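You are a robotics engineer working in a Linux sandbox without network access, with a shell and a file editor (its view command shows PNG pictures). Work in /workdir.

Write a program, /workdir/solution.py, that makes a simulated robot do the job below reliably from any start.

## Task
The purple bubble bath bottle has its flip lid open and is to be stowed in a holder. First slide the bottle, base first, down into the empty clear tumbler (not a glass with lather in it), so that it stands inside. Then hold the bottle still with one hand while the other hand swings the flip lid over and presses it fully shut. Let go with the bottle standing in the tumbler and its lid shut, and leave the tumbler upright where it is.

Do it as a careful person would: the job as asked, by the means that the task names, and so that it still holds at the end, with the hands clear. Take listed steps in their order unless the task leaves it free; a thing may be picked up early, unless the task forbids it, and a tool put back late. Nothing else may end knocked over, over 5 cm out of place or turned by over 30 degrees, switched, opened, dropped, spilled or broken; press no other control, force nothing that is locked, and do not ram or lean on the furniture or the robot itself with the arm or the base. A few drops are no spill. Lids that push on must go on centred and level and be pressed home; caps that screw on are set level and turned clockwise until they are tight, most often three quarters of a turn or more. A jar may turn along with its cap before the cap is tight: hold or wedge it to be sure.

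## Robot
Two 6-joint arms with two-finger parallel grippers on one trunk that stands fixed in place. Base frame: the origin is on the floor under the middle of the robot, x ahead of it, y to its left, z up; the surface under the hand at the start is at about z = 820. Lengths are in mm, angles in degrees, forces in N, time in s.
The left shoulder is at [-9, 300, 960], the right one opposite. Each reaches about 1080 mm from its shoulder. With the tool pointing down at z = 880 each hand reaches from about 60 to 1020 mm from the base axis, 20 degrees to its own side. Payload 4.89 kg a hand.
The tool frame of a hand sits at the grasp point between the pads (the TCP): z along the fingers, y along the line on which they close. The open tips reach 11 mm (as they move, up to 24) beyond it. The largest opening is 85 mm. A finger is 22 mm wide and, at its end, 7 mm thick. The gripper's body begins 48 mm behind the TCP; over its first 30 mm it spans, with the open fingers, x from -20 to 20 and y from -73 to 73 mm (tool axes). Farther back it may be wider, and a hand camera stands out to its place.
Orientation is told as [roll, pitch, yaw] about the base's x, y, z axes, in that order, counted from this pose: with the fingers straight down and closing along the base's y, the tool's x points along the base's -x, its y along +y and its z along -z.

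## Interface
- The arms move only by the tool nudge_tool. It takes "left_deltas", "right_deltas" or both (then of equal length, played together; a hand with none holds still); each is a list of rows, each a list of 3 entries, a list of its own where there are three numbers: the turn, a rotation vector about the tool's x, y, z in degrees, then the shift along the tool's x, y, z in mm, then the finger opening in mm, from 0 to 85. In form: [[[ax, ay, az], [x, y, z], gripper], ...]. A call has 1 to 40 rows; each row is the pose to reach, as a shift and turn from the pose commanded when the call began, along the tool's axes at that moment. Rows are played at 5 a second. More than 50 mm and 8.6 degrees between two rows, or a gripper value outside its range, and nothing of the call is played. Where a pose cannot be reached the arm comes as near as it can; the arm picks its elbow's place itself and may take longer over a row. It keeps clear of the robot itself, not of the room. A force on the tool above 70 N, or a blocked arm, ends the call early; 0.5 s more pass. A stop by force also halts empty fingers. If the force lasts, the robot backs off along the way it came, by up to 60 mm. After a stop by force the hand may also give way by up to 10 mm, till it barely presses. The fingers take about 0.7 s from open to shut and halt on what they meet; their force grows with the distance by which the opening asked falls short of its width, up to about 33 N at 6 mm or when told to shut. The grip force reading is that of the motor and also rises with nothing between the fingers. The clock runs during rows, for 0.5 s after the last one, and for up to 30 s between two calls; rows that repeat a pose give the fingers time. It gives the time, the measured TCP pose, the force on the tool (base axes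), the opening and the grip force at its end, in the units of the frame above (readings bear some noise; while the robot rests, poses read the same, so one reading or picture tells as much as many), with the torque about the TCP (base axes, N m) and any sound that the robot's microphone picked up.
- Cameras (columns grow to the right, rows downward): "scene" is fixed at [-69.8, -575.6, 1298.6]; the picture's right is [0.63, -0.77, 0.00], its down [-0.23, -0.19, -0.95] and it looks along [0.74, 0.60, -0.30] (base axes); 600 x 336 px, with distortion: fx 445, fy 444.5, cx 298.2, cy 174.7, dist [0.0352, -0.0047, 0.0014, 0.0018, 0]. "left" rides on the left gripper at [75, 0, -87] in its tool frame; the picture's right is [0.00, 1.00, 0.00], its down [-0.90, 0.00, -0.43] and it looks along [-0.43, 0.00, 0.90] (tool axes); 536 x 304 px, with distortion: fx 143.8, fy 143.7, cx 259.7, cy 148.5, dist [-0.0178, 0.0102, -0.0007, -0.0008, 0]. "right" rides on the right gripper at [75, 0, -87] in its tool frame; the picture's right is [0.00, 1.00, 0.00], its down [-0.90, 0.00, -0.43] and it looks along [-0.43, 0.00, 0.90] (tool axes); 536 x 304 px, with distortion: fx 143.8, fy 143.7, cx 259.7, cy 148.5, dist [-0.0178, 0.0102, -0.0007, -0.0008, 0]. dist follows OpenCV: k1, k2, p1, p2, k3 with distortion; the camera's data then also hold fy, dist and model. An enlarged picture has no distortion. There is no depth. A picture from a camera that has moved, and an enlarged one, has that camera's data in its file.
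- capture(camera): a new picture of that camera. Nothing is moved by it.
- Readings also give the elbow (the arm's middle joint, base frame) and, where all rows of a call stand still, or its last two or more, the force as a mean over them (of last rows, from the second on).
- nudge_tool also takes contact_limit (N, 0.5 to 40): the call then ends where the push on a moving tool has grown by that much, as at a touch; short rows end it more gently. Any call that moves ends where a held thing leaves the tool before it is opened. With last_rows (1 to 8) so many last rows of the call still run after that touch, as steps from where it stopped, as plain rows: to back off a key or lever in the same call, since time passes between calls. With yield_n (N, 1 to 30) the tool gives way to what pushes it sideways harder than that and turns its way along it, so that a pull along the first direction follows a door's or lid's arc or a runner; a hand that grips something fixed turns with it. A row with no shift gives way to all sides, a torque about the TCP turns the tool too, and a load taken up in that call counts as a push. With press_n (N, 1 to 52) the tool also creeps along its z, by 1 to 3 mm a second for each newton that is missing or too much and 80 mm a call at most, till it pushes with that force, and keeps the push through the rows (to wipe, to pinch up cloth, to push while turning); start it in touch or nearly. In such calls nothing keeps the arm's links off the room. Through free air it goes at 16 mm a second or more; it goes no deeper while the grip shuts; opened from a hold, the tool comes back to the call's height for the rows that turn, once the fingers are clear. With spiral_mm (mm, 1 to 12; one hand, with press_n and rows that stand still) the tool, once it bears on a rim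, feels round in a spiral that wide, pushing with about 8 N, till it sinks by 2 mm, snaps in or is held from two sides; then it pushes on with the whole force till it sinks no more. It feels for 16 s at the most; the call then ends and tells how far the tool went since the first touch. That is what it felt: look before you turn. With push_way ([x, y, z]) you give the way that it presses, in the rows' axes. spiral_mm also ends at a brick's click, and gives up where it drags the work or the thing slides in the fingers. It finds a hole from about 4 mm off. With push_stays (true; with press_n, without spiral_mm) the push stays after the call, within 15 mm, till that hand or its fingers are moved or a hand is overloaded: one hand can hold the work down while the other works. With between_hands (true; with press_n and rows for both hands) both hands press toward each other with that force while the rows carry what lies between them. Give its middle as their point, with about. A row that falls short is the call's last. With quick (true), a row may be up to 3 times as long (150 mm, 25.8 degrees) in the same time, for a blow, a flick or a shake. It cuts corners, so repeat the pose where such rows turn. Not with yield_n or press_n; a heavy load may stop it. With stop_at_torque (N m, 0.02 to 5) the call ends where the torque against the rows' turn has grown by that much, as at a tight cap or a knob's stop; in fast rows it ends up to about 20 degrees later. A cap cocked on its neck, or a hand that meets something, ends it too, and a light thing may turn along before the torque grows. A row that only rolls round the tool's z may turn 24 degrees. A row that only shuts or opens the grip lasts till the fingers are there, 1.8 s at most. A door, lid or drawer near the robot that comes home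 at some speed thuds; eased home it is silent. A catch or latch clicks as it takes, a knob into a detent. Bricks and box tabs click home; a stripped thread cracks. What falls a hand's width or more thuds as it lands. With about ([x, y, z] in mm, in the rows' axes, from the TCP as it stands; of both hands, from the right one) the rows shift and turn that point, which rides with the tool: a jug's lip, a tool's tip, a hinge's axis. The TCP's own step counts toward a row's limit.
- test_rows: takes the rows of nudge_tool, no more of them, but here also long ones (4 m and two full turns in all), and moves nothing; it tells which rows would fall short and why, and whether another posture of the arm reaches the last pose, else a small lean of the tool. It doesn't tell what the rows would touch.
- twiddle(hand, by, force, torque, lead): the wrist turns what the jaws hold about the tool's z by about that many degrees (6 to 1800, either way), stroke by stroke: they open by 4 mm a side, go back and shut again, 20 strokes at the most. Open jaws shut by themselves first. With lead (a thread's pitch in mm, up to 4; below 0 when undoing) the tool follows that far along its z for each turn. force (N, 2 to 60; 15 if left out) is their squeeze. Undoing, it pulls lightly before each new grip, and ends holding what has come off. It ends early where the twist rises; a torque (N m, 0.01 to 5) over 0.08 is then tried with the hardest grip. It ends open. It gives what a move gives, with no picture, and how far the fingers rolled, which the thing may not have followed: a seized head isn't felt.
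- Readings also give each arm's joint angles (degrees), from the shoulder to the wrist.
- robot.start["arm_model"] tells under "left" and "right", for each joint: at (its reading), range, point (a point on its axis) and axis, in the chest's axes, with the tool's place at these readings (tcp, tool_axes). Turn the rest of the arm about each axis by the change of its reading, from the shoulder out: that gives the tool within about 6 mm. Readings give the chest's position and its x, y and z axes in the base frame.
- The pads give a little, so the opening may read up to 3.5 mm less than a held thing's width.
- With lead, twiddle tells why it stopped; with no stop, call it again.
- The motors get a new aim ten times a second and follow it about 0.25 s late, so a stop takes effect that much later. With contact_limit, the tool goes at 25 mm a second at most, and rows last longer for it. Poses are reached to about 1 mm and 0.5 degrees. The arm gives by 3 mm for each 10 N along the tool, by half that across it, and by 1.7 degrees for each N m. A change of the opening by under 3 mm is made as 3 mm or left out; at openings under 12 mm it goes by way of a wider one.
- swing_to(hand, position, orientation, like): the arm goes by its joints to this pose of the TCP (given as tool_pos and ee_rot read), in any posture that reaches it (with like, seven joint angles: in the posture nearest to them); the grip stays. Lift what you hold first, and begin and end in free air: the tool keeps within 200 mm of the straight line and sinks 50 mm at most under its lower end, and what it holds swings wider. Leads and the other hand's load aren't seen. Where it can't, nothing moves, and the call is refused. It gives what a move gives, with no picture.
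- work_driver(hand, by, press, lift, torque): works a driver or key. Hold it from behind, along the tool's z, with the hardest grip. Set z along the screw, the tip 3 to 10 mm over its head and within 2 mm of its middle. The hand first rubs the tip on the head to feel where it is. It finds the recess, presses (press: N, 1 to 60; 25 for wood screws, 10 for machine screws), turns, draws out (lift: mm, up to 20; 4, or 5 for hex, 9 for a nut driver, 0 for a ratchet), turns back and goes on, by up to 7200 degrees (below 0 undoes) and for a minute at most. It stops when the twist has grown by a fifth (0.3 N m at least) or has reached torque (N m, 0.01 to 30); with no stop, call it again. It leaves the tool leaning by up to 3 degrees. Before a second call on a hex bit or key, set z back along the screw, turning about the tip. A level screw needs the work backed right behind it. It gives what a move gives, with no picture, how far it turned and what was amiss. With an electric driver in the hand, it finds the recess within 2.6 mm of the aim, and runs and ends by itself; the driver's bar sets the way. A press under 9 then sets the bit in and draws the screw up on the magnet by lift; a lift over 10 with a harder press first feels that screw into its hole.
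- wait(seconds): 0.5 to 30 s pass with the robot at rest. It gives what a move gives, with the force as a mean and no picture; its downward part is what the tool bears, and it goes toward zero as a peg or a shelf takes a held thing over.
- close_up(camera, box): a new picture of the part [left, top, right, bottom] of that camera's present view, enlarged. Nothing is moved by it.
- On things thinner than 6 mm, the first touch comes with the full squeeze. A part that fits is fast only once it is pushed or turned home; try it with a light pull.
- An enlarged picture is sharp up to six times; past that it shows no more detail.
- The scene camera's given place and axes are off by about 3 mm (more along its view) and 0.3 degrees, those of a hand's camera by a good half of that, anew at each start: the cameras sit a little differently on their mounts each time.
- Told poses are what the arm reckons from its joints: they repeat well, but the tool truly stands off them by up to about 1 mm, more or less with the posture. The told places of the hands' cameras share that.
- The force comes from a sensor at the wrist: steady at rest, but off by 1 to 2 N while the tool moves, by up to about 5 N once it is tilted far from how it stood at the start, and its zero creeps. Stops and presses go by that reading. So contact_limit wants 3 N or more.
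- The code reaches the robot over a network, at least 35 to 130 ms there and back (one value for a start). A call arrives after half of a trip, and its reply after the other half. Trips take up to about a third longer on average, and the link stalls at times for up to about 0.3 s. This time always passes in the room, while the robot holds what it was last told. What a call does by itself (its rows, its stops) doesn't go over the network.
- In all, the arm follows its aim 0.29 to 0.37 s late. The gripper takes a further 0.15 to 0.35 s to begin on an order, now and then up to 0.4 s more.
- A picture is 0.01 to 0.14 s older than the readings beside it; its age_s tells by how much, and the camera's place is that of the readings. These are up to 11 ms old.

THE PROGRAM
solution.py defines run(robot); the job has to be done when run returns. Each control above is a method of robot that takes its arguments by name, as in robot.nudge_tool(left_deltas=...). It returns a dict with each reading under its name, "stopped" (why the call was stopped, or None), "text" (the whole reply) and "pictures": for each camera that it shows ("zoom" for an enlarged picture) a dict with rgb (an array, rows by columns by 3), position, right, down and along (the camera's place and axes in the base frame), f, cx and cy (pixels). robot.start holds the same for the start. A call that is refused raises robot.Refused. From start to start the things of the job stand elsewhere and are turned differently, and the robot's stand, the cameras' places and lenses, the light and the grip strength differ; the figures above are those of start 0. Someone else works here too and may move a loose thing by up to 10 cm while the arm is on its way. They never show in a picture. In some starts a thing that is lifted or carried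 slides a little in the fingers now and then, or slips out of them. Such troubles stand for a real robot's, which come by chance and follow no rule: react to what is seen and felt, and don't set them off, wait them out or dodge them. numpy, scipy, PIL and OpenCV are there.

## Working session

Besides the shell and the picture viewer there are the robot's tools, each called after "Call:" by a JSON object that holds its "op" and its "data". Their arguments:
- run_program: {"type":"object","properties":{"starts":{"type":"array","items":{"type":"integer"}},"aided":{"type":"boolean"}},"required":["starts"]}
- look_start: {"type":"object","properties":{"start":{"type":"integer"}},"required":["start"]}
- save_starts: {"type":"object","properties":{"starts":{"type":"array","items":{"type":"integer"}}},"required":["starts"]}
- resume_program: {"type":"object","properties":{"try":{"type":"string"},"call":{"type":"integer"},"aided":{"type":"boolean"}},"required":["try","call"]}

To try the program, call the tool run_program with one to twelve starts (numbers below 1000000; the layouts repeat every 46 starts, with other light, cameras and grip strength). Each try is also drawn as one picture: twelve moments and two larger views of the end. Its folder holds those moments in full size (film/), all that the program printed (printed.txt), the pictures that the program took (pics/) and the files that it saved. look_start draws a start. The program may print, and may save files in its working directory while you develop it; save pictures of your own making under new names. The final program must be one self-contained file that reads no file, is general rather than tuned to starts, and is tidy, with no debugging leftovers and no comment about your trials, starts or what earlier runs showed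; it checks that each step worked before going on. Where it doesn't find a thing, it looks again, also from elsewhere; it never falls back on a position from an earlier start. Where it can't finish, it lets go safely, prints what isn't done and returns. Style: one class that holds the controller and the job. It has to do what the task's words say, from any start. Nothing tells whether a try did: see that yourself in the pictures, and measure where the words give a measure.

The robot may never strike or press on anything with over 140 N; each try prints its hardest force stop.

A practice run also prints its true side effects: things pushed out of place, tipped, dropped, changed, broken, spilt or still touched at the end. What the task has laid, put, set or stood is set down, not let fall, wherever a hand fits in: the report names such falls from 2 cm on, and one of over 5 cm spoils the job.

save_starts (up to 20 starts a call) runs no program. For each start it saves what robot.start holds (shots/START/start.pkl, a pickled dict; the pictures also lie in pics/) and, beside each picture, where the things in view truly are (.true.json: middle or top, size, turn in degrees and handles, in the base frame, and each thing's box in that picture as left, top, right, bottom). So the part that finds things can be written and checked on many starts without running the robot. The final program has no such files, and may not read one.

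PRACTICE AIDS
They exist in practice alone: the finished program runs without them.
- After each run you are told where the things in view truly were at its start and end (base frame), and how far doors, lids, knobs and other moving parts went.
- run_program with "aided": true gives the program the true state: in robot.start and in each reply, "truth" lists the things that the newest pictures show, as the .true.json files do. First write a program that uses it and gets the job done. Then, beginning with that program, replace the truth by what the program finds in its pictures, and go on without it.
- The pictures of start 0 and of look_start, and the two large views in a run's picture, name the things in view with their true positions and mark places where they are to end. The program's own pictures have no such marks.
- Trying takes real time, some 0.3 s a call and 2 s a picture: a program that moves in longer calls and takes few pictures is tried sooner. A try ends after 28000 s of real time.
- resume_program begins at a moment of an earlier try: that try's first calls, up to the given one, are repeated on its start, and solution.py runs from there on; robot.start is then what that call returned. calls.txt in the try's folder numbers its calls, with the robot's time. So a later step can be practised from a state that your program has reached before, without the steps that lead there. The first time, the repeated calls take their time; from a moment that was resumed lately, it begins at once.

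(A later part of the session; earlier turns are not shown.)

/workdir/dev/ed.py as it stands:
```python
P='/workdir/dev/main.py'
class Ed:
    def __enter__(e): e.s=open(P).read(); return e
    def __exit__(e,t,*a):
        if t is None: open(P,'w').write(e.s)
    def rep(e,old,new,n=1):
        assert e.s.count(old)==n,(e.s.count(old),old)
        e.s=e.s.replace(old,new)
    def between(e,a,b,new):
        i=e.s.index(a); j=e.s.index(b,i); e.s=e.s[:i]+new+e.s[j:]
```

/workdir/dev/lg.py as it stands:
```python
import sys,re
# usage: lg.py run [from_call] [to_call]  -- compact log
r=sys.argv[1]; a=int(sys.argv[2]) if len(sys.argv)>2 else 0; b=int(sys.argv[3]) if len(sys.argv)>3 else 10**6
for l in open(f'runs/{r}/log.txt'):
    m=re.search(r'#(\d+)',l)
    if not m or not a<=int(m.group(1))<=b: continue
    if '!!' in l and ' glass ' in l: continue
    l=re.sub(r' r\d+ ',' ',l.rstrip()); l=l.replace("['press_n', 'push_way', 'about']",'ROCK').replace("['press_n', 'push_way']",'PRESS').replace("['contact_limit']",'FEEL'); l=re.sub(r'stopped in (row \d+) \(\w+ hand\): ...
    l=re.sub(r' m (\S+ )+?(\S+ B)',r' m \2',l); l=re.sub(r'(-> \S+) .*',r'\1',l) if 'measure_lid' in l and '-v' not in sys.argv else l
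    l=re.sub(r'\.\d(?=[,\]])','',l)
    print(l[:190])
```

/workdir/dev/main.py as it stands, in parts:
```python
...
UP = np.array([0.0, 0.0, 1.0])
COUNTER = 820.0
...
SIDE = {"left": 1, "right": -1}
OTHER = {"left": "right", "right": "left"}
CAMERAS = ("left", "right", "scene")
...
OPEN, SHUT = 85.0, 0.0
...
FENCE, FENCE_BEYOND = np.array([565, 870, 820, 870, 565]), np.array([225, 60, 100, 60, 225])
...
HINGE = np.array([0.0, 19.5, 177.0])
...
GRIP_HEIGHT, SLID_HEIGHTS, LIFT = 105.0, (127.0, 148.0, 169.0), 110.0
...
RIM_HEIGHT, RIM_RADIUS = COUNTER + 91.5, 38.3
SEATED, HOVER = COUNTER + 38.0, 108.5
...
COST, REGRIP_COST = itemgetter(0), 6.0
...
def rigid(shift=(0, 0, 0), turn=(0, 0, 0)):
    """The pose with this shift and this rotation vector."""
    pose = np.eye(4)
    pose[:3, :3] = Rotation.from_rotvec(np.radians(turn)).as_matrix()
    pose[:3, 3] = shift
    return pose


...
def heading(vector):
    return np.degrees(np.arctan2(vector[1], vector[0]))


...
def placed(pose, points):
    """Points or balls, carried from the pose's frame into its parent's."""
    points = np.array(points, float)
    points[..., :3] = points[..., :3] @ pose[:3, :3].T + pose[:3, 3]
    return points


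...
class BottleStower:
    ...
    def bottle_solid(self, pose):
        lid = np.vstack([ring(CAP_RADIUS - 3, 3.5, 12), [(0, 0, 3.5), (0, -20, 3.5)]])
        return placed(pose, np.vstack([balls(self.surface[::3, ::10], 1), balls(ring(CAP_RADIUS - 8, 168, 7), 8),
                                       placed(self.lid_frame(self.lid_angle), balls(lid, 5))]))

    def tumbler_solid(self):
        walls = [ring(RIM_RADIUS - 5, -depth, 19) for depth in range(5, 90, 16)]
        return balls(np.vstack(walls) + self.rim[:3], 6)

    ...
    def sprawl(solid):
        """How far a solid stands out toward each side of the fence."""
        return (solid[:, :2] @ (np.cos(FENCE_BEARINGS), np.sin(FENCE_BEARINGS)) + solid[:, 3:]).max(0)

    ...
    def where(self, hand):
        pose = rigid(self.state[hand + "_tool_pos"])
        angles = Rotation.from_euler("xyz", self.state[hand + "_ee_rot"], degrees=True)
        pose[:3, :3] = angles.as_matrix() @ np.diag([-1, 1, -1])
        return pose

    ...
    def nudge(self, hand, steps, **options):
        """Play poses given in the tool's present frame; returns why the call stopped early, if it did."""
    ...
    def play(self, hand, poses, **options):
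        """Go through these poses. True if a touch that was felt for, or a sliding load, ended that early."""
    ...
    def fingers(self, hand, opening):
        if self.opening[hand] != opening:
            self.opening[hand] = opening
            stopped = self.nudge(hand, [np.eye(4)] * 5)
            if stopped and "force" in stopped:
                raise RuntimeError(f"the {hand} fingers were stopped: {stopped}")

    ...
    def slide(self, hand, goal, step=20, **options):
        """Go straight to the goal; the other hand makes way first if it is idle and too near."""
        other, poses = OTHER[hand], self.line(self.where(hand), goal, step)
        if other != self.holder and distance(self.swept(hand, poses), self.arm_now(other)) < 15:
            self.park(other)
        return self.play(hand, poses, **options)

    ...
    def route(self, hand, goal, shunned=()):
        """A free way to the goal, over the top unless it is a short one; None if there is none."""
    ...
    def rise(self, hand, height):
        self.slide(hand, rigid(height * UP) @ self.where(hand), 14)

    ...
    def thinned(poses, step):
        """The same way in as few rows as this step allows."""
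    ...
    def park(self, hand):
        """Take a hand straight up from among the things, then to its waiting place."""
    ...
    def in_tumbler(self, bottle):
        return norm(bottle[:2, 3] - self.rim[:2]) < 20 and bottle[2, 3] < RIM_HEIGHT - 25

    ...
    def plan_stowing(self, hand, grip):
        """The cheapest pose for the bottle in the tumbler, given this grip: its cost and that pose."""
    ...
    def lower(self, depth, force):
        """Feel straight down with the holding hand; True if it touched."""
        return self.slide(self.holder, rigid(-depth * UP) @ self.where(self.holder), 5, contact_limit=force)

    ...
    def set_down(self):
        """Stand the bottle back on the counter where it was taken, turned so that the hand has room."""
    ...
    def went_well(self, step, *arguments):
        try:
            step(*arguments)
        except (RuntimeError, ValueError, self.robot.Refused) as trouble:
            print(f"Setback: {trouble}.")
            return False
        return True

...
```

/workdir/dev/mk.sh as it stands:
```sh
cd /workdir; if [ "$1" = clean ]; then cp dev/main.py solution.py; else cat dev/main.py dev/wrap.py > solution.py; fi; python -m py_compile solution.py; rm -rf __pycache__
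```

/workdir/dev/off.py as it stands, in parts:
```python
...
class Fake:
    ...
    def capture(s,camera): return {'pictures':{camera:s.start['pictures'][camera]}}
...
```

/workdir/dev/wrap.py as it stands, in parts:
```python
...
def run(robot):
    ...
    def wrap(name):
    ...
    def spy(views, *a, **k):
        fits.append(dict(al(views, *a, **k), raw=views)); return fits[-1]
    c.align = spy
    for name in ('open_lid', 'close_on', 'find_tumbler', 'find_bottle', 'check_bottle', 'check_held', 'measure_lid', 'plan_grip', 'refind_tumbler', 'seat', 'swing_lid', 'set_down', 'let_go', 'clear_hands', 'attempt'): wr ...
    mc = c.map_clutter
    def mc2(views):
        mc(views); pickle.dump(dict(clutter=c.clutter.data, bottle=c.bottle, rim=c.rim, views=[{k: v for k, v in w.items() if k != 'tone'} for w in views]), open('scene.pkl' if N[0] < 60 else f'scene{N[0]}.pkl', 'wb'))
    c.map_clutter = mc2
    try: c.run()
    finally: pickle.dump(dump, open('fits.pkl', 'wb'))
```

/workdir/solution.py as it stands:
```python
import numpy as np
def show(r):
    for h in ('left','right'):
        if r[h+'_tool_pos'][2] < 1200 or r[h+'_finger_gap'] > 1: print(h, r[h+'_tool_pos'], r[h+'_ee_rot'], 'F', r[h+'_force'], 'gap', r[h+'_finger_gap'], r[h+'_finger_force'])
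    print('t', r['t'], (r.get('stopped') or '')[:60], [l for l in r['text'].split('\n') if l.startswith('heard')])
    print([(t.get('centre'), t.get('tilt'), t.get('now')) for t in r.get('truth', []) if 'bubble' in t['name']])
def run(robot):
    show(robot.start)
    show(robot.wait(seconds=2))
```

```bash
cd /workdir/dev; python - <<'E'
from ed import Ed
with Ed() as e:
    e.rep('''# Grips in the bottle's frame''','''# Held by its open lid, the bottle hangs aslant: where the fingers are, and the shift that brings it upright
LID_PINCH, RIGHTING = HINGE + 33 * UP, np.array([0.0, 36.0, -4.0])
# Grips in the bottle's frame''')
    e.rep('''        self.holder = None
        self.grip = None
''','''        self.holder = None
        self.grip = None
        self.by_lid = False
''')
    e.rep('''        if self.holder and self.gap(self.holder) < 25:
            self.holder = self.bottle = None
            raise RuntimeError("the bottle has slipped out of the hand")
        if hand == self.holder:
            self.bottle = self.where(hand) @ inv(self.grip)
        return self.state["stopped"]
''','''        if hand == self.holder:
            self.bottle = self.where(hand) @ inv(self.grip)
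        if self.holder:
            self.feel_grip()
        return self.state["stopped"]

    def feel_grip(self):
        """The gap between the holding fingers tells if they have lost the bottle, or have only its lid left."""
        tool, gap = self.where(self.holder), self.gap(self.holder)
        if gap < 4:
            self.holder = self.bottle = None
            raise RuntimeError("the bottle has slipped out of the hand")
        if gap < 25 and not self.by_lid:
            self.bottle = rigid(tool[:3, 3], heading(self.bottle[:3, 0]) * UP) @ rigid(-LID_PINCH)
            self.grip, self.by_lid = inv(self.bottle) @ tool, True
            raise RuntimeError("the bottle has slid down to its lid")
''')
    e.rep('''        self.picked_at = placed(self.bottle, 90 * UP)[:2]
''','''        self.picked_at, self.by_lid = placed(self.bottle, 90 * UP)[:2], False
''')
    e.rep('''        hand, height = self.holder, max(self.bottle[2, 3] - COUNTER, 20)
        if norm(self.bottle[:2, 3] - self.picked_at) > 40:
            height = LIFT
''','''        if self.by_lid:
            self.rise(self.holder, 35)
        hand, height = self.holder, max(self.bottle[2, 3] - COUNTER, 20)
        if norm(self.bottle[:2, 3] - self.picked_at) > 40:
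            height = LIFT
''')
    e.rep('''        above = min(options, key=COST)[1]
''','''        above = min(options, key=COST)[1] @ rigid(-RIGHTING * self.by_lid)
''')
    e.rep('''        self.lower(height + 70, 5)
''','''        self.lower(height + 70, 5)
        if self.by_lid:
            self.slide(hand, self.bottle @ rigid(RIGHTING) @ self.grip, 5)
            self.lower(8, 4)
''')
    e.rep('''            if not self.in_tumbler(self.bottle) and self.bottle_solid(self.bottle)[:, 2].min() > COUNTER + 12:
                self.set_down()
''','''            aloft = self.by_lid or self.bottle_solid(self.bottle)[:, 2].min() > COUNTER + 12
            if aloft and not self.in_tumbler(self.bottle):
                self.set_down()
''')
E
cd ..; sh dev/mk.sh; cat >> solution.py <<'E'
E
diff dev/main.py dev/main_039.py; awk 'length>120' dev/main.py
```

```text
55,56d54
< # Held by its open lid, the bottle hangs aslant: where the fingers are, and the shift that brings it upright
< LID_PINCH, RIGHTING = HINGE + 33 * UP, np.array([0.0, 36.0, -4.0])
140d137
<         self.by_lid = False
272a270,272
>         if self.holder and self.gap(self.holder) < 25:
>             self.holder = self.bottle = None
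>             raise RuntimeError("the bottle has slipped out of the hand")
275,276d274
<         if self.holder:
<             self.feel_grip()
279,289d276
<     def feel_grip(self):
<         """The gap between the holding fingers tells if they have lost the bottle, or have only its lid left."""
<         tool, gap = self.where(self.holder), self.gap(self.holder)
<         if gap < 4:
<             self.holder = self.bottle = None
<             raise RuntimeError("the bottle has slipped out of the hand")
<         if gap < 25 and not self.by_lid:
<             self.bottle = rigid(tool[:3, 3], heading(self.bottle[:3, 0]) * UP) @ rigid(-LID_PINCH)
<             self.grip, self.by_lid = inv(self.bottle) @ tool, True
<             raise RuntimeError("the bottle has slid down to its lid")
< 
1103c1090
<         self.picked_at, self.by_lid = placed(self.bottle, 90 * UP)[:2], False
---
>         self.picked_at = placed(self.bottle, 90 * UP)[:2]
1270,1271d1256
<         if self.by_lid:
<             self.rise(self.holder, 35)
1282c1267
<         above = min(options, key=COST)[1] @ rigid(-RIGHTING * self.by_lid)
---
>         above = min(options, key=COST)[1]
1288,1290d1272
<         if self.by_lid:
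<             self.slide(hand, self.bottle @ rigid(RIGHTING) @ self.grip, 5)
<             self.lower(8, 4)
1295,1296c1277
<             aloft = self.by_lid or self.bottle_solid(self.bottle)[:, 2].min() > COUNTER + 12
<             if aloft and not self.in_tumbler(self.bottle):
---
>             if not self.in_tumbler(self.bottle) and self.bottle_solid(self.bottle)[:, 2].min() > COUNTER + 12:
```

Call:
{"op": "run_program", "data": {"starts": [182,143], "aided": true}}

```text
start 182: the program ran to its end; ended at 435 s after 245 calls; force stops 0; side effects: none; picture: runs/051_start182/film.png
truly, at the start (base frame, mm): bubble bath bottle middle [640.0, -18.0, 908.0], turned 180.0 degrees; spare tumbler middle [665.0, -174.0, 866.0], turned 34.0 degrees; bubble bath bottle flip lid middle [640.0, -47.0, 1014.0], turned to 110.0 degrees (shut 0.0, open 150.0)
truly, at the end (base frame, mm): bubble bath bottle middle [664.0, -174.0, 943.0], turned 157.0 degrees; spare tumbler middle [663.0, -174.0, 866.0], turned 35.0 degrees; bubble bath bottle flip lid middle [665.0, -175.0, 1036.0], turned to -0.0 degrees (shut 0.0, open 150.0)
truly, parts that move: bubble bath bottle flip lid turns from 0 (shut) to 150 (open) degrees: 110 at the start, -0 to 110 on the way, -0 at the end; wall cabinet mirror door turns from 0 (shut) to 105 (open) degrees: 0 at the start, 0 to 0 on the way, 0 at the end; dish soap pump slides from 0 (shut) to 15 (open) mm: -0 at the start, -0 to -0 on the way, -0 at the end; top right drawer slides from 0 (shut) to 380 (open) mm: 0 at the start, 0 to 0 on the way, 0 at the end; brown hair clip wing turns from 0 (shut) to 50 (open) degrees: -0 at the start, -0 to -0 on the way, -0 at the end
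Setback: the bottle has slid too far in the fingers.
Setback: the bottle has slid too far in the fingers.
Done: the bottle stands in the tumbler with its lid shut.

start 143: the program ran to its end; ended at 205 s after 130 calls; force stops 0; side effects: none; picture: runs/051_start143/film.png
truly, at the start (base frame, mm): bubble bath bottle middle [372.0, 472.0, 908.0], turned -45.0 degrees; spare tumbler middle [354.0, 284.0, 866.0], turned -100.0 degrees; bubble bath bottle flip lid middle [393.0, 493.0, 1014.0], turned to 110.0 degrees (shut 0.0, open 150.0); lid middle [395.0, 750.0, 964.0], turned -90.0 degrees; white lid middle [685.0, 495.0, 1030.0], turned -60.0 degrees; deodorant can middle [395.0, 750.0, 897.0], turned -90.0 degrees; water bottle middle [685.0, 495.0, 926.0], turned -60.0 degrees; dish soap pump middle [773.0, 549.0, 991.0], slid to -0.0 (shut 0.0, open 15.0)
truly, at the end (base frame, mm): bubble bath bottle middle [357.0, 291.0, 943.0], turned -108.0 degrees; spare tumbler middle [354.0, 285.0, 866.0], turned -101.0 degrees; bubble bath bottle flip lid middle [360.0, 298.0, 1035.0], turned to -0.0 degrees (shut 0.0, open 150.0)
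truly, parts that move: bubble bath bottle flip lid turns from 0 (shut) to 150 (open) degrees: 110 at the start, -0 to 110.7 on the way, -0 at the end; dish soap pump slides from 0 (shut) to 15 (open) mm: -0 at the start, -0 to -0 on the way, -0 at the end; foam soap pump slides from 0 (shut) to 15 (open) mm: -0 at the start, -0 to -0 on the way, -0 at the end; tap lever turns from 0 (shut) to 25 (open) degrees: -0 at the start, -0 to -0 on the way, -0 at the end; temperature lever turns from -45 (shut) to 45 (open) degrees: -3 at the start, -3 to -3 on the way, -3 at the end; socket lid turns from 0 (shut) to 100 (open) degrees: -0 at the start, -0 to -0 on the way, -0 at the end; top right drawer slides from 0 (shut) to 380 (open) mm: 0 at the start, 0 to 0 on the way, 0 at the end
Done: the bottle stands in the tumbler with its lid shut.
```

```bash
cd /workdir; cat > dev/exp_lid_resume.py <<'E'


def run(robot):
    TR = {}
    def note(r):
        for t in r.get('truth', []): TR[t['name']] = t
    note(robot.start)
    class Spy:
        Refused = robot.Refused; start = robot.start
        def __getattr__(s, k):
            def f(**kw):
                r = getattr(robot, k)(**kw); note(r)
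                if k == 'nudge_tool':
                    for cam in ('left', 'right', 'scene'):
                        if not any(t['name'] == 'bubble bath bottle' for t in r.get('truth', [])): note(robot.capture(camera=cam))
                    h = 'left' if 'left_deltas' in kw else 'right'; b = TR['bubble bath bottle']
                    print(h, r[h+'_tool_pos'], 'F', r[h+'_force'], 'gap', r[h+'_finger_gap'], (r['stopped'] or '')[:40], b['centre'], 'tilt', b['tilt'], 'lid', TR['bubble bath bottle flip lid']['now'], [l for l in r['text'].split('\n') if l.startswith('heard')])
                return r
            return f
    c = BottleStower(Spy())
    hand = max(SIDE, key=c.gap); b = TR['bubble bath bottle']; t = TR['spare tumbler']
    c.opening = dict.fromkeys(SIDE, SHUT); c.rim = np.r_[t['centre'][:2], RIM_HEIGHT, RIM_RADIUS]
    tool = c.where(hand)
    c.bottle = rigid(placed(tool, 5 * UP) - 105 * UP, b['yaw'] * UP); c.grip = inv(c.bottle) @ tool
    c.holder, c.picked_at = hand, c.bottle[:2, 3]
    c.fence = np.maximum(c.fence, c.sprawl(np.vstack([c.tumbler_solid(), c.bottle_solid(c.bottle)])) + FENCE_BEYOND)
    c.went_well(c.nudge, hand, [np.eye(4)])
    c.went_well(c.clear_hands)
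E
cat dev/main.py dev/exp_lid_resume.py > solution.py
```

```text
(no output)
```

Call:
{"op": "resume_program", "data": {"try": "042_start182", "call": 62, "aided": true}}

```text
start 182: the program ran to its end; ended at 154 s after 15 calls; force stops 0; side effects: none; picture: runs/052_start182/film.png
truly, at the start (base frame, mm): bubble bath bottle middle [640.0, -18.0, 908.0], turned 180.0 degrees; spare tumbler middle [665.0, -174.0, 866.0], turned 34.0 degrees; bubble bath bottle flip lid middle [640.0, -47.0, 1014.0], turned to 110.0 degrees (shut 0.0, open 150.0)
truly, at the end (base frame, mm): bubble bath bottle middle [626.0, -13.0, 908.0], turned 180.0 degrees; spare tumbler middle [665.0, -174.0, 866.0], turned 34.0 degrees; bubble bath bottle flip lid middle [626.0, -36.0, 1016.0], turned to 89.3 degrees (shut 0.0, open 150.0)
truly, parts that move: bubble bath bottle flip lid turns from 0 (shut) to 150 (open) degrees: 110 at the start, 89.3 to 110 on the way, 89.3 at the end; wall cabinet mirror door turns from 0 (shut) to 105 (open) degrees: 0 at the start, 0 to 0 on the way, 0 at the end; dish soap pump slides from 0 (shut) to 15 (open) mm: -0 at the start, -0 to -0 on the way, -0 at the end; top right drawer slides from 0 (shut) to 380 (open) mm: 0 at the start, 0 to 0 on the way, 0 at the end
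left [633.1, -15.4, 1034.8] F [-1.6, 0.5, -3.6] gap 9.1  [625.0, -9.0, 914.0] tilt 11 lid 99.8 []
Setback: the bottle has slid down to its lid.
left [633.0, -14.7, 1070.0] F [-1.4, 0.2, -3.6] gap 9.1  [625.0, -10.0, 949.0] tilt 12 lid 101.1 []
left [637.7, 0.7, 1074.1] F [-1.9, 0.5, -3.4] gap 9.1  [630.0, 6.0, 953.0] tilt 11 lid 100.4 []
left [637.9, 1.0, 1030.3] F [-0.8, 0.0, -0.3] gap 9.1 stopped in row 12 (left hand): the force [630.0, 5.0, 909.0] tilt 12 lid 101.1 []
left [637.2, -35.9, 1027.4] F [-1.0, 0.2, 1.8] gap 9.1  [630.0, -13.0, 909.0] tilt 2 lid 89.3 []
left [636.9, -36.0, 1027.4] F [0.5, -0.6, 0.3] gap 9.1 stopped in row 2 (left hand): the force  [629.0, -13.0, 908.0] tilt 2 lid 89.3 []
left [636.8, -35.9, 1027.3] F [-1.0, -0.3, -1.0] gap 68.8  [626.0, -13.0, 908.0] tilt 0 lid 89.3 []
left [549.3, -34.9, 1062.6] F [-1.0, -0.1, -0.4] gap 68.8  [626.0, -13.0, 908.0] tilt 0 lid 89.3 []
right [514.9, -166.7, 1130.0] F [-1.4, 3.3, 5.4] gap 0.0  [626.0, -13.0, 908.0] tilt 0 lid 89.3 []
right [330.0, -340.4, 1309.8] F [0.4, 0.2, -0.5] gap 0.0  [626.0, -13.0, 908.0] tilt 0 lid 89.3 []
left [549.8, -34.7, 1130.7] F [-1.1, 0.3, -1.4] gap 68.8  [626.0, -13.0, 908.0] tilt 0 lid 89.3 []
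left [330.7, 339.6, 1311.0] F [0.6, -0.5, 0.0] gap 68.8  [626.0, -13.0, 908.0] tilt 0 lid 89.3 []
```

Call:
{"op": "resume_program", "data": {"try": "040_start143", "call": 62, "aided": true}}

```text
start 143: the program ran to its end; ended at 129 s after 14 calls; force stops 0; side effects: none; picture: runs/053_start143/film.png
truly, at the start (base frame, mm): bubble bath bottle middle [372.0, 472.0, 908.0], turned -45.0 degrees; spare tumbler middle [354.0, 284.0, 866.0], turned -100.0 degrees; bubble bath bottle flip lid middle [393.0, 493.0, 1014.0], turned to 110.0 degrees (shut 0.0, open 150.0); lid middle [395.0, 750.0, 964.0], turned -90.0 degrees; white lid middle [685.0, 495.0, 1030.0], turned -60.0 degrees; deodorant can middle [395.0, 750.0, 897.0], turned -90.0 degrees; water bottle middle [685.0, 495.0, 926.0], turned -60.0 degrees; dish soap pump middle [773.0, 549.0, 991.0], slid to -0.0 (shut 0.0, open 15.0)
truly, at the end (base frame, mm): bubble bath bottle middle [382.0, 466.0, 908.0], turned -42.0 degrees; spare tumbler middle [354.0, 284.0, 866.0], turned -100.0 degrees; bubble bath bottle flip lid middle [396.0, 482.0, 1017.0], turned to 85.1 degrees (shut 0.0, open 150.0)
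truly, parts that move: bubble bath bottle flip lid turns from 0 (shut) to 150 (open) degrees: 110 at the start, 84.9 to 110 on the way, 85.1 at the end; dish soap pump slides from 0 (shut) to 15 (open) mm: -0 at the start, -0 to -0 on the way, -0 at the end; top right drawer slides from 0 (shut) to 380 (open) mm: 0 at the start, 0 to 0 on the way, 0 at the end
right [378.8, 470.0, 1037.4] F [2.9, -1.1, -2.8] gap 9.2  [391.0, 464.0, 909.0] tilt 15 lid 97.1 []
Setback: the bottle has slid down to its lid.
right [378.6, 470.5, 1072.4] F [3.0, -0.6, -4.5] gap 9.2  [386.0, 460.0, 944.0] tilt 12 lid 95.8 []
right [365.3, 460.2, 1076.4] F [3.2, -0.2, -4.7] gap 9.2  [373.0, 449.0, 948.0] tilt 12 lid 95.7 []
right [365.0, 460.7, 1037.5] F [2.2, 0.2, -1.6] gap 9.2 stopped in row 10 (right hand): the forc [373.0, 450.0, 909.0] tilt 12 lid 96.1 []
right [388.2, 487.8, 1035.0] F [2.1, 0.3, 1.0] gap 9.2  [385.0, 463.0, 909.0] tilt 3 lid 84.9 []
right [388.1, 487.7, 1035.0] F [2.6, 0.2, -0.4] gap 9.2 stopped in row 3 (right hand): the force [385.0, 463.0, 909.0] tilt 3 lid 85.0 []
right [388.1, 487.7, 1034.8] F [2.3, -0.2, -2.5] gap 68.8  [382.0, 466.0, 908.0] tilt 0 lid 85.1 []
right [450.2, 424.4, 1071.5] F [2.8, -0.1, -1.8] gap 68.8  [382.0, 466.0, 908.0] tilt 0 lid 85.1 []
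left [330.1, 340.0, 1309.8] F [-0.3, 0.0, 0.0] gap 0.0  [382.0, 466.0, 908.0] tilt 0 lid 85.1 []
right [487.5, -137.4, 1219.2] F [0.2, -1.1, -0.2] gap 68.8  [382.0, 466.0, 908.0] tilt 0 lid 85.1 []
right [330.6, -339.9, 1310.8] F [0.1, -0.1, 0.1] gap 68.8  [382.0, 466.0, 908.0] tilt 0 lid 85.1 []
```

```bash
cd /workdir; sed -i 's/np.array(\[0.0, 36.0, -4.0\])/np.array([0.0, 40.0, -4.0])/' dev/main.py
python - <<'E'
w=open('dev/wrap.py').read()
inj='''
    pu = c.pick_up; once = []
    def staged():
        if once or abs(c.grip[1, 1]) < 0.9: return pu()
        once.append(1); rng = np.random.default_rng(int(abs(c.bottle[0, 3]) * 10))
        hand, grip, b0 = c.holder, c.grip, c.bottle
        target = c.plan_stowing(hand, grip)[1]
        c.park(OTHER[hand])
        c.grip = rigid(100 * UP) @ grip
        way = c.route(hand, rigid((HOVER + 10) * UP) @ target @ c.grip) if target is not None else None
        c.grip, c.holder = grip, None
        c.fingers(hand, 85.0)
        up = rng.uniform(92, 104)
        c.slide(hand, b0 @ rigid((0, 0, up)) @ grip, 14)
        c.slide(hand, b0 @ rigid((rng.uniform(-5, 5), 22, up)) @ grip, 8)
        c.fingers(hand, SHUT)
        c.rise(hand, 70)
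        if way:
            way = [p for p in way if p[2, 3] > c.where(hand)[2, 3] - 1]
            part = way[:max(1, int(len(way) * rng.uniform(0.35, 1.0)))]
            c.slide(hand, part[0], 15); c.play(hand, c.thinned(part, 25))
        LOG.append(f"#{N[0]} STAGED gap {c.gap(hand)} at {f1(c.where(hand)[:3,3])} from {f1(b0[:3,3])} truth {TR['bubble bath bottle']['centre']}")
        print(LOG[-1])
        c.holder = hand
        c.nudge(hand, [np.eye(4)])
        pu()
    c.pick_up = staged
    lg = c.let_go
    def lg2():
        if c.by_lid:
            for cam in CAMERAS: c.robot.capture(camera=cam)
            b = TR['bubble bath bottle']; print('before release', b['centre'], 'tilt', b['tilt'])
        lg()
        if c.by_lid:
            for cam in CAMERAS: c.robot.capture(camera=cam)
            b = TR['bubble bath bottle']; print('after release', b['centre'], 'tilt', b['tilt'], 'lid', TR['bubble bath bottle flip lid']['now'])
    c.let_go = lg2
'''
w=w.replace("    try: c.run()\n", inj+"    try: c.run()\n")
open('dev/wrap_lid.py','w').write(w)
E
cat dev/main.py dev/wrap_lid.py > solution.py; python -m py_compile solution.py; rm -rf __pycache__
```

```text
(no output)
```

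Call:
{"op": "run_program", "data": {"starts": [1,4,7,12,18,27,36,41], "aided": true}}

```text
start 1: the program ran to its end; ended at 295 s after 178 calls; force stops 0; side effects: none; picture: runs/054_start1/film.png
truly, at the start (base frame, mm): bubble bath bottle middle [825.0, 131.0, 908.0], turned -149.0 degrees; spare tumbler middle [559.0, -97.0, 866.0], turned -137.0 degrees; bubble bath bottle flip lid middle [840.0, 105.0, 1014.0], turned to 110.0 degrees (shut 0.0, open 150.0); lid middle [819.0, 241.0, 964.0], turned -135.0 degrees; deodorant can middle [819.0, 241.0, 897.0], turned -135.0 degrees
truly, at the end (base frame, mm): bubble bath bottle middle [565.0, -96.0, 941.0], turned 180.0 degrees; spare tumbler middle [557.0, -97.0, 866.0], turned -137.0 degrees; bubble bath bottle flip lid middle [574.0, -94.0, 1033.0], turned to -0.0 degrees (shut 0.0, open 150.0)
truly, parts that move: bubble bath bottle flip lid turns from 0 (shut) to 150 (open) degrees: 110 at the start, -0 to 110.1 on the way, -0 at the end; wall cabinet mirror door turns from 0 (shut) to 105 (open) degrees: 0 at the start, 0 to 0 on the way, 0 at the end; dish soap pump slides from 0 (shut) to 15 (open) mm: -0 at the start, -0 to -0 on the way, -0 at the end; top right drawer slides from 0 (shut) to 380 (open) mm: 0 at the start, 0 to 0 on the way, 0 at the end; top left drawer slides from 0 (shut) to 380 (open) mm: 0 at the start, 0 to 0 on the way, 0 at the end
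Setback: the right arm was stopped: stopped in row 7 (right hand): the held thing left the tool; the commanded pose is now the measured one.
Done: the bottle stands in the tumbler with its lid shut.

start 4: the program ran to its end; ended at 324 s after 190 calls; force stops 0; side effects: none; picture: runs/054_start4/film.png
truly, at the start (base frame, mm): bubble bath bottle middle [689.0, -155.0, 908.0], turned 141.0 degrees; spare tumbler middle [390.0, -420.0, 866.0], turned 16.0 degrees; bubble bath bottle flip lid middle [670.0, -178.0, 1014.0], turned to 110.0 degrees (shut 0.0, open 150.0)
truly, at the end (base frame, mm): bubble bath bottle middle [391.0, -420.0, 943.0], turned 133.0 degrees; spare tumbler middle [391.0, -421.0, 866.0], turned 14.0 degrees; bubble bath bottle flip lid middle [392.0, -419.0, 1036.0], turned to -0.0 degrees (shut 0.0, open 150.0)
truly, parts that move: bubble bath bottle flip lid turns from 0 (shut) to 150 (open) degrees: 110 at the start, -0 to 110 on the way, -0 at the end; wall cabinet mirror door turns from 0 (shut) to 105 (open) degrees: 0 at the start, 0 to 0 on the way, 0 at the end; dish soap pump slides from 0 (shut) to 15 (open) mm: -0 at the start, -0 to -0 on the way, -0 at the end; top right drawer slides from 0 (shut) to 380 (open) mm: 0 at the start, 0 to 0 on the way, 0 at the end; brown hair clip wing turns from 0 (shut) to 50 (open) degrees: -0 at the start, -0 to -0 on the way, -0 at the end; drain stopper turns from 0 (shut) to 90 (open) degrees: 90 at the start, 90 to 90 on the way, 90 at the end; tap lever turns from 0 (shut) to 25 (open) degrees: -0 at the start, -0 to -0 on the way, -0 at the end
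#68 STAGED gap 9.2 at [669.7, -168.8, 1092.0] from [687.2, -154.5, 820.3] truth [677.0, -170.0, 975.0]
Setback: the bottle has slid down to its lid.
before release [696.0, -153.0, 908.0] tilt 1
after release [697.0, -152.0, 908.0] tilt 0 lid 89.4
Done: the bottle stands in the tumbler with its lid shut.

start 7: the program ran to its end; ended at 350 s after 198 calls; force stops 0; side effects: none; picture: runs/054_start7/film.png
truly, at the start (base frame, mm): bubble bath bottle middle [572.0, -279.0, 908.0], turned 37.0 degrees; spare tumbler middle [522.0, -158.0, 866.0], turned -153.0 degrees; bubble bath bottle flip lid middle [554.0, -255.0, 1014.0], turned to 110.0 degrees (shut 0.0, open 150.0)
truly, at the end (base frame, mm): bubble bath bottle middle [522.0, -158.0, 946.0], turned 0.0 degrees; spare tumbler middle [522.0, -158.0, 866.0], turned -150.0 degrees; bubble bath bottle flip lid middle [522.0, -159.0, 1039.0], turned to -0.0 degrees (shut 0.0, open 150.0)
truly, parts that move: bubble bath bottle flip lid turns from 0 (shut) to 150 (open) degrees: 110 at the start, -0 to 110 on the way, -0 at the end; wall cabinet mirror door turns from 0 (shut) to 105 (open) degrees: 0 at the start, 0 to 0 on the way, 0 at the end; dish soap pump slides from 0 (shut) to 15 (open) mm: -0 at the start, -0 to -0 on the way, -0 at the end; top right drawer slides from 0 (shut) to 380 (open) mm: 0 at the start, 0 to 0 on the way, 0 at the end; brown hair clip wing turns from 0 (shut) to 50 (open) degrees: -0 at the start, -0 to -0 on the way, -0 at the end; tap lever turns from 0 (shut) to 25 (open) degrees: -0 at the start, -0 to -0 on the way, -0 at the end
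#74 STAGED gap 9.3 at [547.0, -219.8, 1269.7] from [572.3, -279.4, 819.2] truth [551.0, -222.0, 1148.0]
Setback: the bottle has slid down to its lid.
before release [577.0, -283.0, 908.0] tilt 1
after release [578.0, -284.0, 908.0] tilt 0 lid 90.0
Done: the bottle stands in the tumbler with its lid shut.

start 12: the program ran to its end; ended at 396 s after 198 calls; force stops 0; side effects: none; picture: runs/054_start12/film.png
truly, at the start (base frame, mm): bubble bath bottle middle [415.0, 169.0, 908.0], turned 49.0 degrees; spare tumbler middle [366.0, 21.0, 866.0], turned -89.0 degrees; bubble bath bottle flip lid middle [392.0, 188.0, 1014.0], turned to 110.0 degrees (shut 0.0, open 150.0); lid middle [430.0, 585.0, 964.0], turned -90.0 degrees; white lid middle [685.0, 445.0, 1030.0], turned -60.0 degrees; deodorant can middle [430.0, 585.0, 897.0], turned -90.0 degrees; water bottle middle [685.0, 445.0, 926.0], turned -60.0 degrees
truly, at the end (base frame, mm): bubble bath bottle middle [368.0, 14.0, 942.0], turned 109.0 degrees; spare tumbler middle [366.0, 21.0, 866.0], turned -89.0 degrees; bubble bath bottle flip lid middle [370.0, 6.0, 1034.0], turned to -0.0 degrees (shut 0.0, open 150.0); lid middle [430.0, 585.0, 964.0], turned -90.0 degrees
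truly, parts that move: bubble bath bottle flip lid turns from 0 (shut) to 150 (open) degrees: 110 at the start, -0 to 110.1 on the way, -0 at the end; dish soap pump slides from 0 (shut) to 15 (open) mm: -0 at the start, -0 to -0 on the way, -0 at the end; tap lever turns from 0 (shut) to 25 (open) degrees: -0 at the start, -0 to -0 on the way, -0 at the end; temperature lever turns from -45 (shut) to 45 (open) degrees: -3 at the start, -3 to -3 on the way, -3 at the end; foam soap pump slides from 0 (shut) to 15 (open) mm: -0 at the start, -0 to -0 on the way, -0 at the end; brown hair clip wing turns from 0 (shut) to 50 (open) degrees: -0 at the start, -0 to -0 on the way, -0 at the end
#73 STAGED gap 9.3 at [393.2, 85.5, 1270.7] from [414.3, 170.5, 819.3] truth [397.0, 81.0, 1148.0]
Setback: the bottle has slid down to its lid.
before release [416.0, 167.0, 908.0] tilt 1
after release [415.0, 167.0, 908.0] tilt 0 lid 90.4
Done: the bottle stands in the tumbler with its lid shut.

start 18: the program ran to its end; ended at 184 s after 111 calls; force stops 0; side effects: none; picture: runs/054_start18/film.png
truly, at the start (base frame, mm): bubble bath bottle middle [563.0, 324.0, 908.0], turned -8.0 degrees; spare tumbler middle [552.0, 428.0, 866.0], turned 20.0 degrees; bubble bath bottle flip lid middle [567.0, 353.0, 1014.0], turned to 110.0 degrees (shut 0.0, open 150.0); lid middle [430.0, 661.0, 964.0], turned -90.0 degrees; white lid middle [685.0, 495.0, 1030.0], turned -60.0 degrees; deodorant can middle [430.0, 661.0, 897.0], turned -90.0 degrees; water bottle middle [685.0, 495.0, 926.0], turned -60.0 degrees
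truly, at the end (base frame, mm): bubble bath bottle middle [553.0, 428.0, 944.0], turned -35.0 degrees; spare tumbler middle [553.0, 427.0, 866.0], turned 23.0 degrees; bubble bath bottle flip lid middle [553.0, 429.0, 1037.0], turned to -0.0 degrees (shut 0.0, open 150.0)
truly, parts that move: bubble bath bottle flip lid turns from 0 (shut) to 150 (open) degrees: 110 at the start, -0 to 110.3 on the way, -0 at the end; dish soap pump slides from 0 (shut) to 15 (open) mm: -0 at the start, -0 to -0 on the way, -0 at the end; foam soap pump slides from 0 (shut) to 15 (open) mm: -0 at the start, -0 to -0 on the way, -0 at the end; tap lever turns from 0 (shut) to 25 (open) degrees: -0 at the start, -0 to -0 on the way, -0 at the end; temperature lever turns from -45 (shut) to 45 (open) degrees: -3 at the start, -3 to -3 on the way, -3 at the end; socket lid turns from 0 (shut) to 100 (open) degrees: -0 at the start, -0 to -0 on the way, -0 at the end; brown hair clip wing turns from 0 (shut) to 50 (open) degrees: -0 at the start, -0 to -0 on the way, -0 at the end; drain stopper turns from 0 (shut) to 90 (open) degrees: 90 at the start, 90 to 90 on the way, 90 at the end
Done: the bottle stands in the tumbler with its lid shut.

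start 27: the program ran to its end; ended at 363 s after 198 calls; force stops 0; side effects: none; picture: runs/054_start27/film.png
truly, at the start (base frame, mm): bubble bath bottle middle [526.0, 555.0, 908.0], turned 75.0 degrees; spare tumbler middle [481.0, 150.0, 866.0], turned -152.0 degrees; bubble bath bottle flip lid middle [497.0, 563.0, 1014.0], turned to 110.0 degrees (shut 0.0, open 150.0); lid middle [430.0, 638.0, 964.0], turned -90.0 degrees; white lid middle [685.0, 495.0, 1030.0], turned -60.0 degrees; deodorant can middle [430.0, 638.0, 897.0], turned -90.0 degrees
truly, at the end (base frame, mm): bubble bath bottle middle [481.0, 149.0, 943.0], turned -59.0 degrees; spare tumbler middle [481.0, 150.0, 866.0], turned -154.0 degrees; bubble bath bottle flip lid middle [481.0, 149.0, 1036.0], turned to -0.0 degrees (shut 0.0, open 150.0)
truly, parts that move: bubble bath bottle flip lid turns from 0 (shut) to 150 (open) degrees: 110 at the start, -0 to 110.1 on the way, -0 at the end; dish soap pump slides from 0 (shut) to 15 (open) mm: -0 at the start, -0 to -0 on the way, -0 at the end; foam soap pump slides from 0 (shut) to 15 (open) mm: -0 at the start, -0 to -0 on the way, -0 at the end; tap lever turns from 0 (shut) to 25 (open) degrees: -0 at the start, -0 to -0 on the way, -0 at the end; temperature lever turns from -45 (shut) to 45 (open) degrees: -3 at the start, -3 to -3 on the way, -3 at the end; socket lid turns from 0 (shut) to 100 (open) degrees: -0 at the start, -0 to -0 on the way, -0 at the end; brown hair clip wing turns from 0 (shut) to 50 (open) degrees: -0 at the start, -0 to -0 on the way, -0 at the end; hair dryer switch slides from 0 (shut) to 22 (open) mm: -0 at the start, -0 to -0 on the way, -0 at the end
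#74 STAGED gap 9.2 at [552.0, 384.6, 1270.5] from [526.7, 552.4, 821.0] truth [563.0, 387.0, 1147.0]
Setback: the bottle has slid down to its lid.
before release [536.0, 554.0, 908.0] tilt 1
after release [537.0, 553.0, 908.0] tilt 0 lid 90.3
Done: the bottle stands in the tumbler with its lid shut.

start 36: the program ran to its end; ended at 357 s after 191 calls; force stops 0; side effects: none; picture: runs/054_start36/film.png
truly, at the start (base frame, mm): bubble bath bottle middle [758.0, 81.0, 908.0], turned -10.0 degrees; spare tumbler middle [517.0, -214.0, 866.0], turned 101.0 degrees; bubble bath bottle flip lid middle [763.0, 110.0, 1014.0], turned to 110.0 degrees (shut 0.0, open 150.0); white lid middle [870.0, -170.0, 1030.0], turned -105.0 degrees; lid middle [845.0, 216.0, 964.0], turned -135.0 degrees
truly, at the end (base frame, mm): bubble bath bottle middle [517.0, -213.0, 945.0], turned 1.0 degrees; spare tumbler middle [516.0, -214.0, 866.0], turned 97.0 degrees; bubble bath bottle flip lid middle [517.0, -213.0, 1038.0], turned to -0.0 degrees (shut 0.0, open 150.0)
truly, parts that move: bubble bath bottle flip lid turns from 0 (shut) to 150 (open) degrees: 110 at the start, -0 to 110 on the way, -0 at the end; wall cabinet mirror door turns from 0 (shut) to 105 (open) degrees: 0 at the start, 0 to 0 on the way, 0 at the end; dish soap pump slides from 0 (shut) to 15 (open) mm: -0 at the start, -0 to -0 on the way, -0 at the end; top right drawer slides from 0 (shut) to 380 (open) mm: 0 at the start, 0 to 0 on the way, 0 at the end; top left drawer slides from 0 (shut) to 380 (open) mm: 0 at the start, 0 to 0 on the way, 0 at the end
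#69 STAGED gap 9.2 at [664.7, -52.2, 1269.4] from [758.3, 79.6, 820.3] truth [671.0, -59.0, 1150.0]
Setback: the bottle has slid down to its lid.
before release [763.0, 74.0, 908.0] tilt 1
after release [763.0, 73.0, 908.0] tilt 0 lid 89.2
Done: the bottle stands in the tumbler with its lid shut.

start 41: the program ran to its end; ended at 390 s after 202 calls; force stops 0; side effects: none; picture: runs/054_start41/film.png
truly, at the start (base frame, mm): bubble bath bottle middle [420.0, 570.0, 908.0], turned 100.0 degrees; spare tumbler middle [476.0, 89.0, 866.0], turned -60.0 degrees; bubble bath bottle flip lid middle [391.0, 564.0, 1014.0], turned to 110.0 degrees (shut 0.0, open 150.0); lid middle [430.0, 709.0, 964.0], turned -90.0 degrees; deodorant can middle [430.0, 709.0, 897.0], turned -90.0 degrees; wall cabinet mirror door middle [41.0, 987.0, 1429.0], turned to 0.0 degrees (shut 0.0, open 105.0); box of gauze pads middle [70.0, 1062.0, 1397.0], turned -2.0 degrees
truly, at the end (base frame, mm): bubble bath bottle middle [480.0, 85.0, 942.0], turned 143.0 degrees; spare tumbler middle [475.0, 91.0, 866.0], turned -55.0 degrees; bubble bath bottle flip lid middle [486.0, 78.0, 1034.0], turned to -0.0 degrees (shut 0.0, open 150.0)
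truly, parts that move: bubble bath bottle flip lid turns from 0 (shut) to 150 (open) degrees: 110 at the start, -0 to 110.1 on the way, -0 at the end; wall cabinet mirror door turns from 0 (shut) to 105 (open) degrees: 0 at the start, 0 to 0 on the way, 0 at the end; dish soap pump slides from 0 (shut) to 15 (open) mm: -0 at the start, -0 to -0 on the way, -0 at the end; foam soap pump slides from 0 (shut) to 15 (open) mm: -0 at the start, -0 to -0 on the way, -0 at the end; tap lever turns from 0 (shut) to 25 (open) degrees: -0 at the start, -0 to -0 on the way, -0 at the end; temperature lever turns from -45 (shut) to 45 (open) degrees: -3 at the start, -3 to -3 on the way, -3 at the end; socket lid turns from 0 (shut) to 100 (open) degrees: -0 at the start, -0 to -0 on the way, -0 at the end; top right drawer slides from 0 (shut) to 380 (open) mm: 0 at the start, 0 to 0 on the way, 0 at the end
#75 STAGED gap 9.2 at [499.2, 101.8, 1270.5] from [421.8, 567.9, 820.2] truth [495.0, 101.0, 1144.0]
Setback: the bottle has slid down to its lid.
before release [418.0, 567.0, 908.0] tilt 1
after release [418.0, 569.0, 908.0] tilt 0 lid 90.1
Done: the bottle stands in the tumbler with its lid shut.
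```

```bash
cd /workdir; python dev/lg.py 054_start1 40 110 | cut -c1-170; echo; python dev/lg.py 054_start18 40 70 | grep -E "plan_grip|close_on" | cut -c1-170
```

```text
#45 t67 check_bottle m 0.41 B [827, 130, 818] yaw -149 tilt 0.1 err [2, -0, -1] 0 ttilt 0 Terr [-4, -2] lid 110/110
#45 t67 measure_lid -> 110.0
#45 t67 plan_grip right bearing 180 dip 35 allow 0 h 108 drag None
#53 t90 check_bottle m 0.63 B [827, 130, 818] yaw -148 tilt 0.1 err [2, -1, -1] 1 ttilt 0 Terr [-4, -2] lid 110/110
#57 t93 check_bottle m 0.63 B [828, 130, 818] yaw -148 tilt 0.2 err [3, -0, -1] 1 ttilt 0 Terr [-4, -2] lid 110/110
#61 t96 check_bottle m 0.59 B [827, 130, 818] yaw -148 tilt 0.1 err [2, -0, -2] 1 ttilt 0 Terr [-4, -2] lid 110/110
#62 t98 close_on B [827, 130, 818] yaw -148 tilt 0.1 err [0, 1, -2] 1 ttilt 1 Terr [-4, -2] lid 110/110 grip [3, 0, 107] gap 40.8
  !! #68 bubble bath bottle [825, 129, 908] -147.0 -> [837, 111, 974] -147.0 tilt 13
  !! #69 bubble bath bottle [837, 111, 974] -147.0 -> [818, 130, 977] -148.0 tilt 11
  !! #70 bubble bath bottle [818, 130, 977] -148.0 -> [838, 104, 909] -147.0 tilt 9
     #70 right [] [825, 127, 1222] F [-0, 0, -4] gap 0.0 stopped in row 7 (right hand): the held thing left the tool; the commanded  ['heard: thud']
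#70 t118 attempt B [827, 130, 818] yaw -148 tilt 0.1 err [-10, 26, -3] -1 ttilt 9 Terr [-4, -2] lid 110/101
  !! #71 bubble bath bottle [838, 104, 909] -147.0 -> [830, 115, 908] -148.0 tilt 0
#72 t125 clear_hands B [827, 130, 818] yaw -148 tilt 0.1 err [-2, 15, -2] 0 ttilt 0 Terr [-4, -2] lid 110/101
#106 t161 find_tumbler m /0.12 B [827, 130, 818] yaw -148 tilt 0.1 err [-2, 15, -2] 0 ttilt 0 Terr [-3, -2] lid 110/101
#106 t161 find_bottle m 0.46 B [834, 112, 818] yaw -147 tilt 0.3 err [3, -2, -1] 1 ttilt 0 Terr [-3, -2] lid 110/101

#46 t74 plan_grip right bearing 90 dip 22 allow 0 h 107 drag None
#64 t110 close_on B [564, 321, 818] yaw -8 tilt 0.3 err [0, -2, -1] -0 ttilt 0 Terr [-3, -1] lid 110/110 grip [-0, -3, 107] gap 66.4
```

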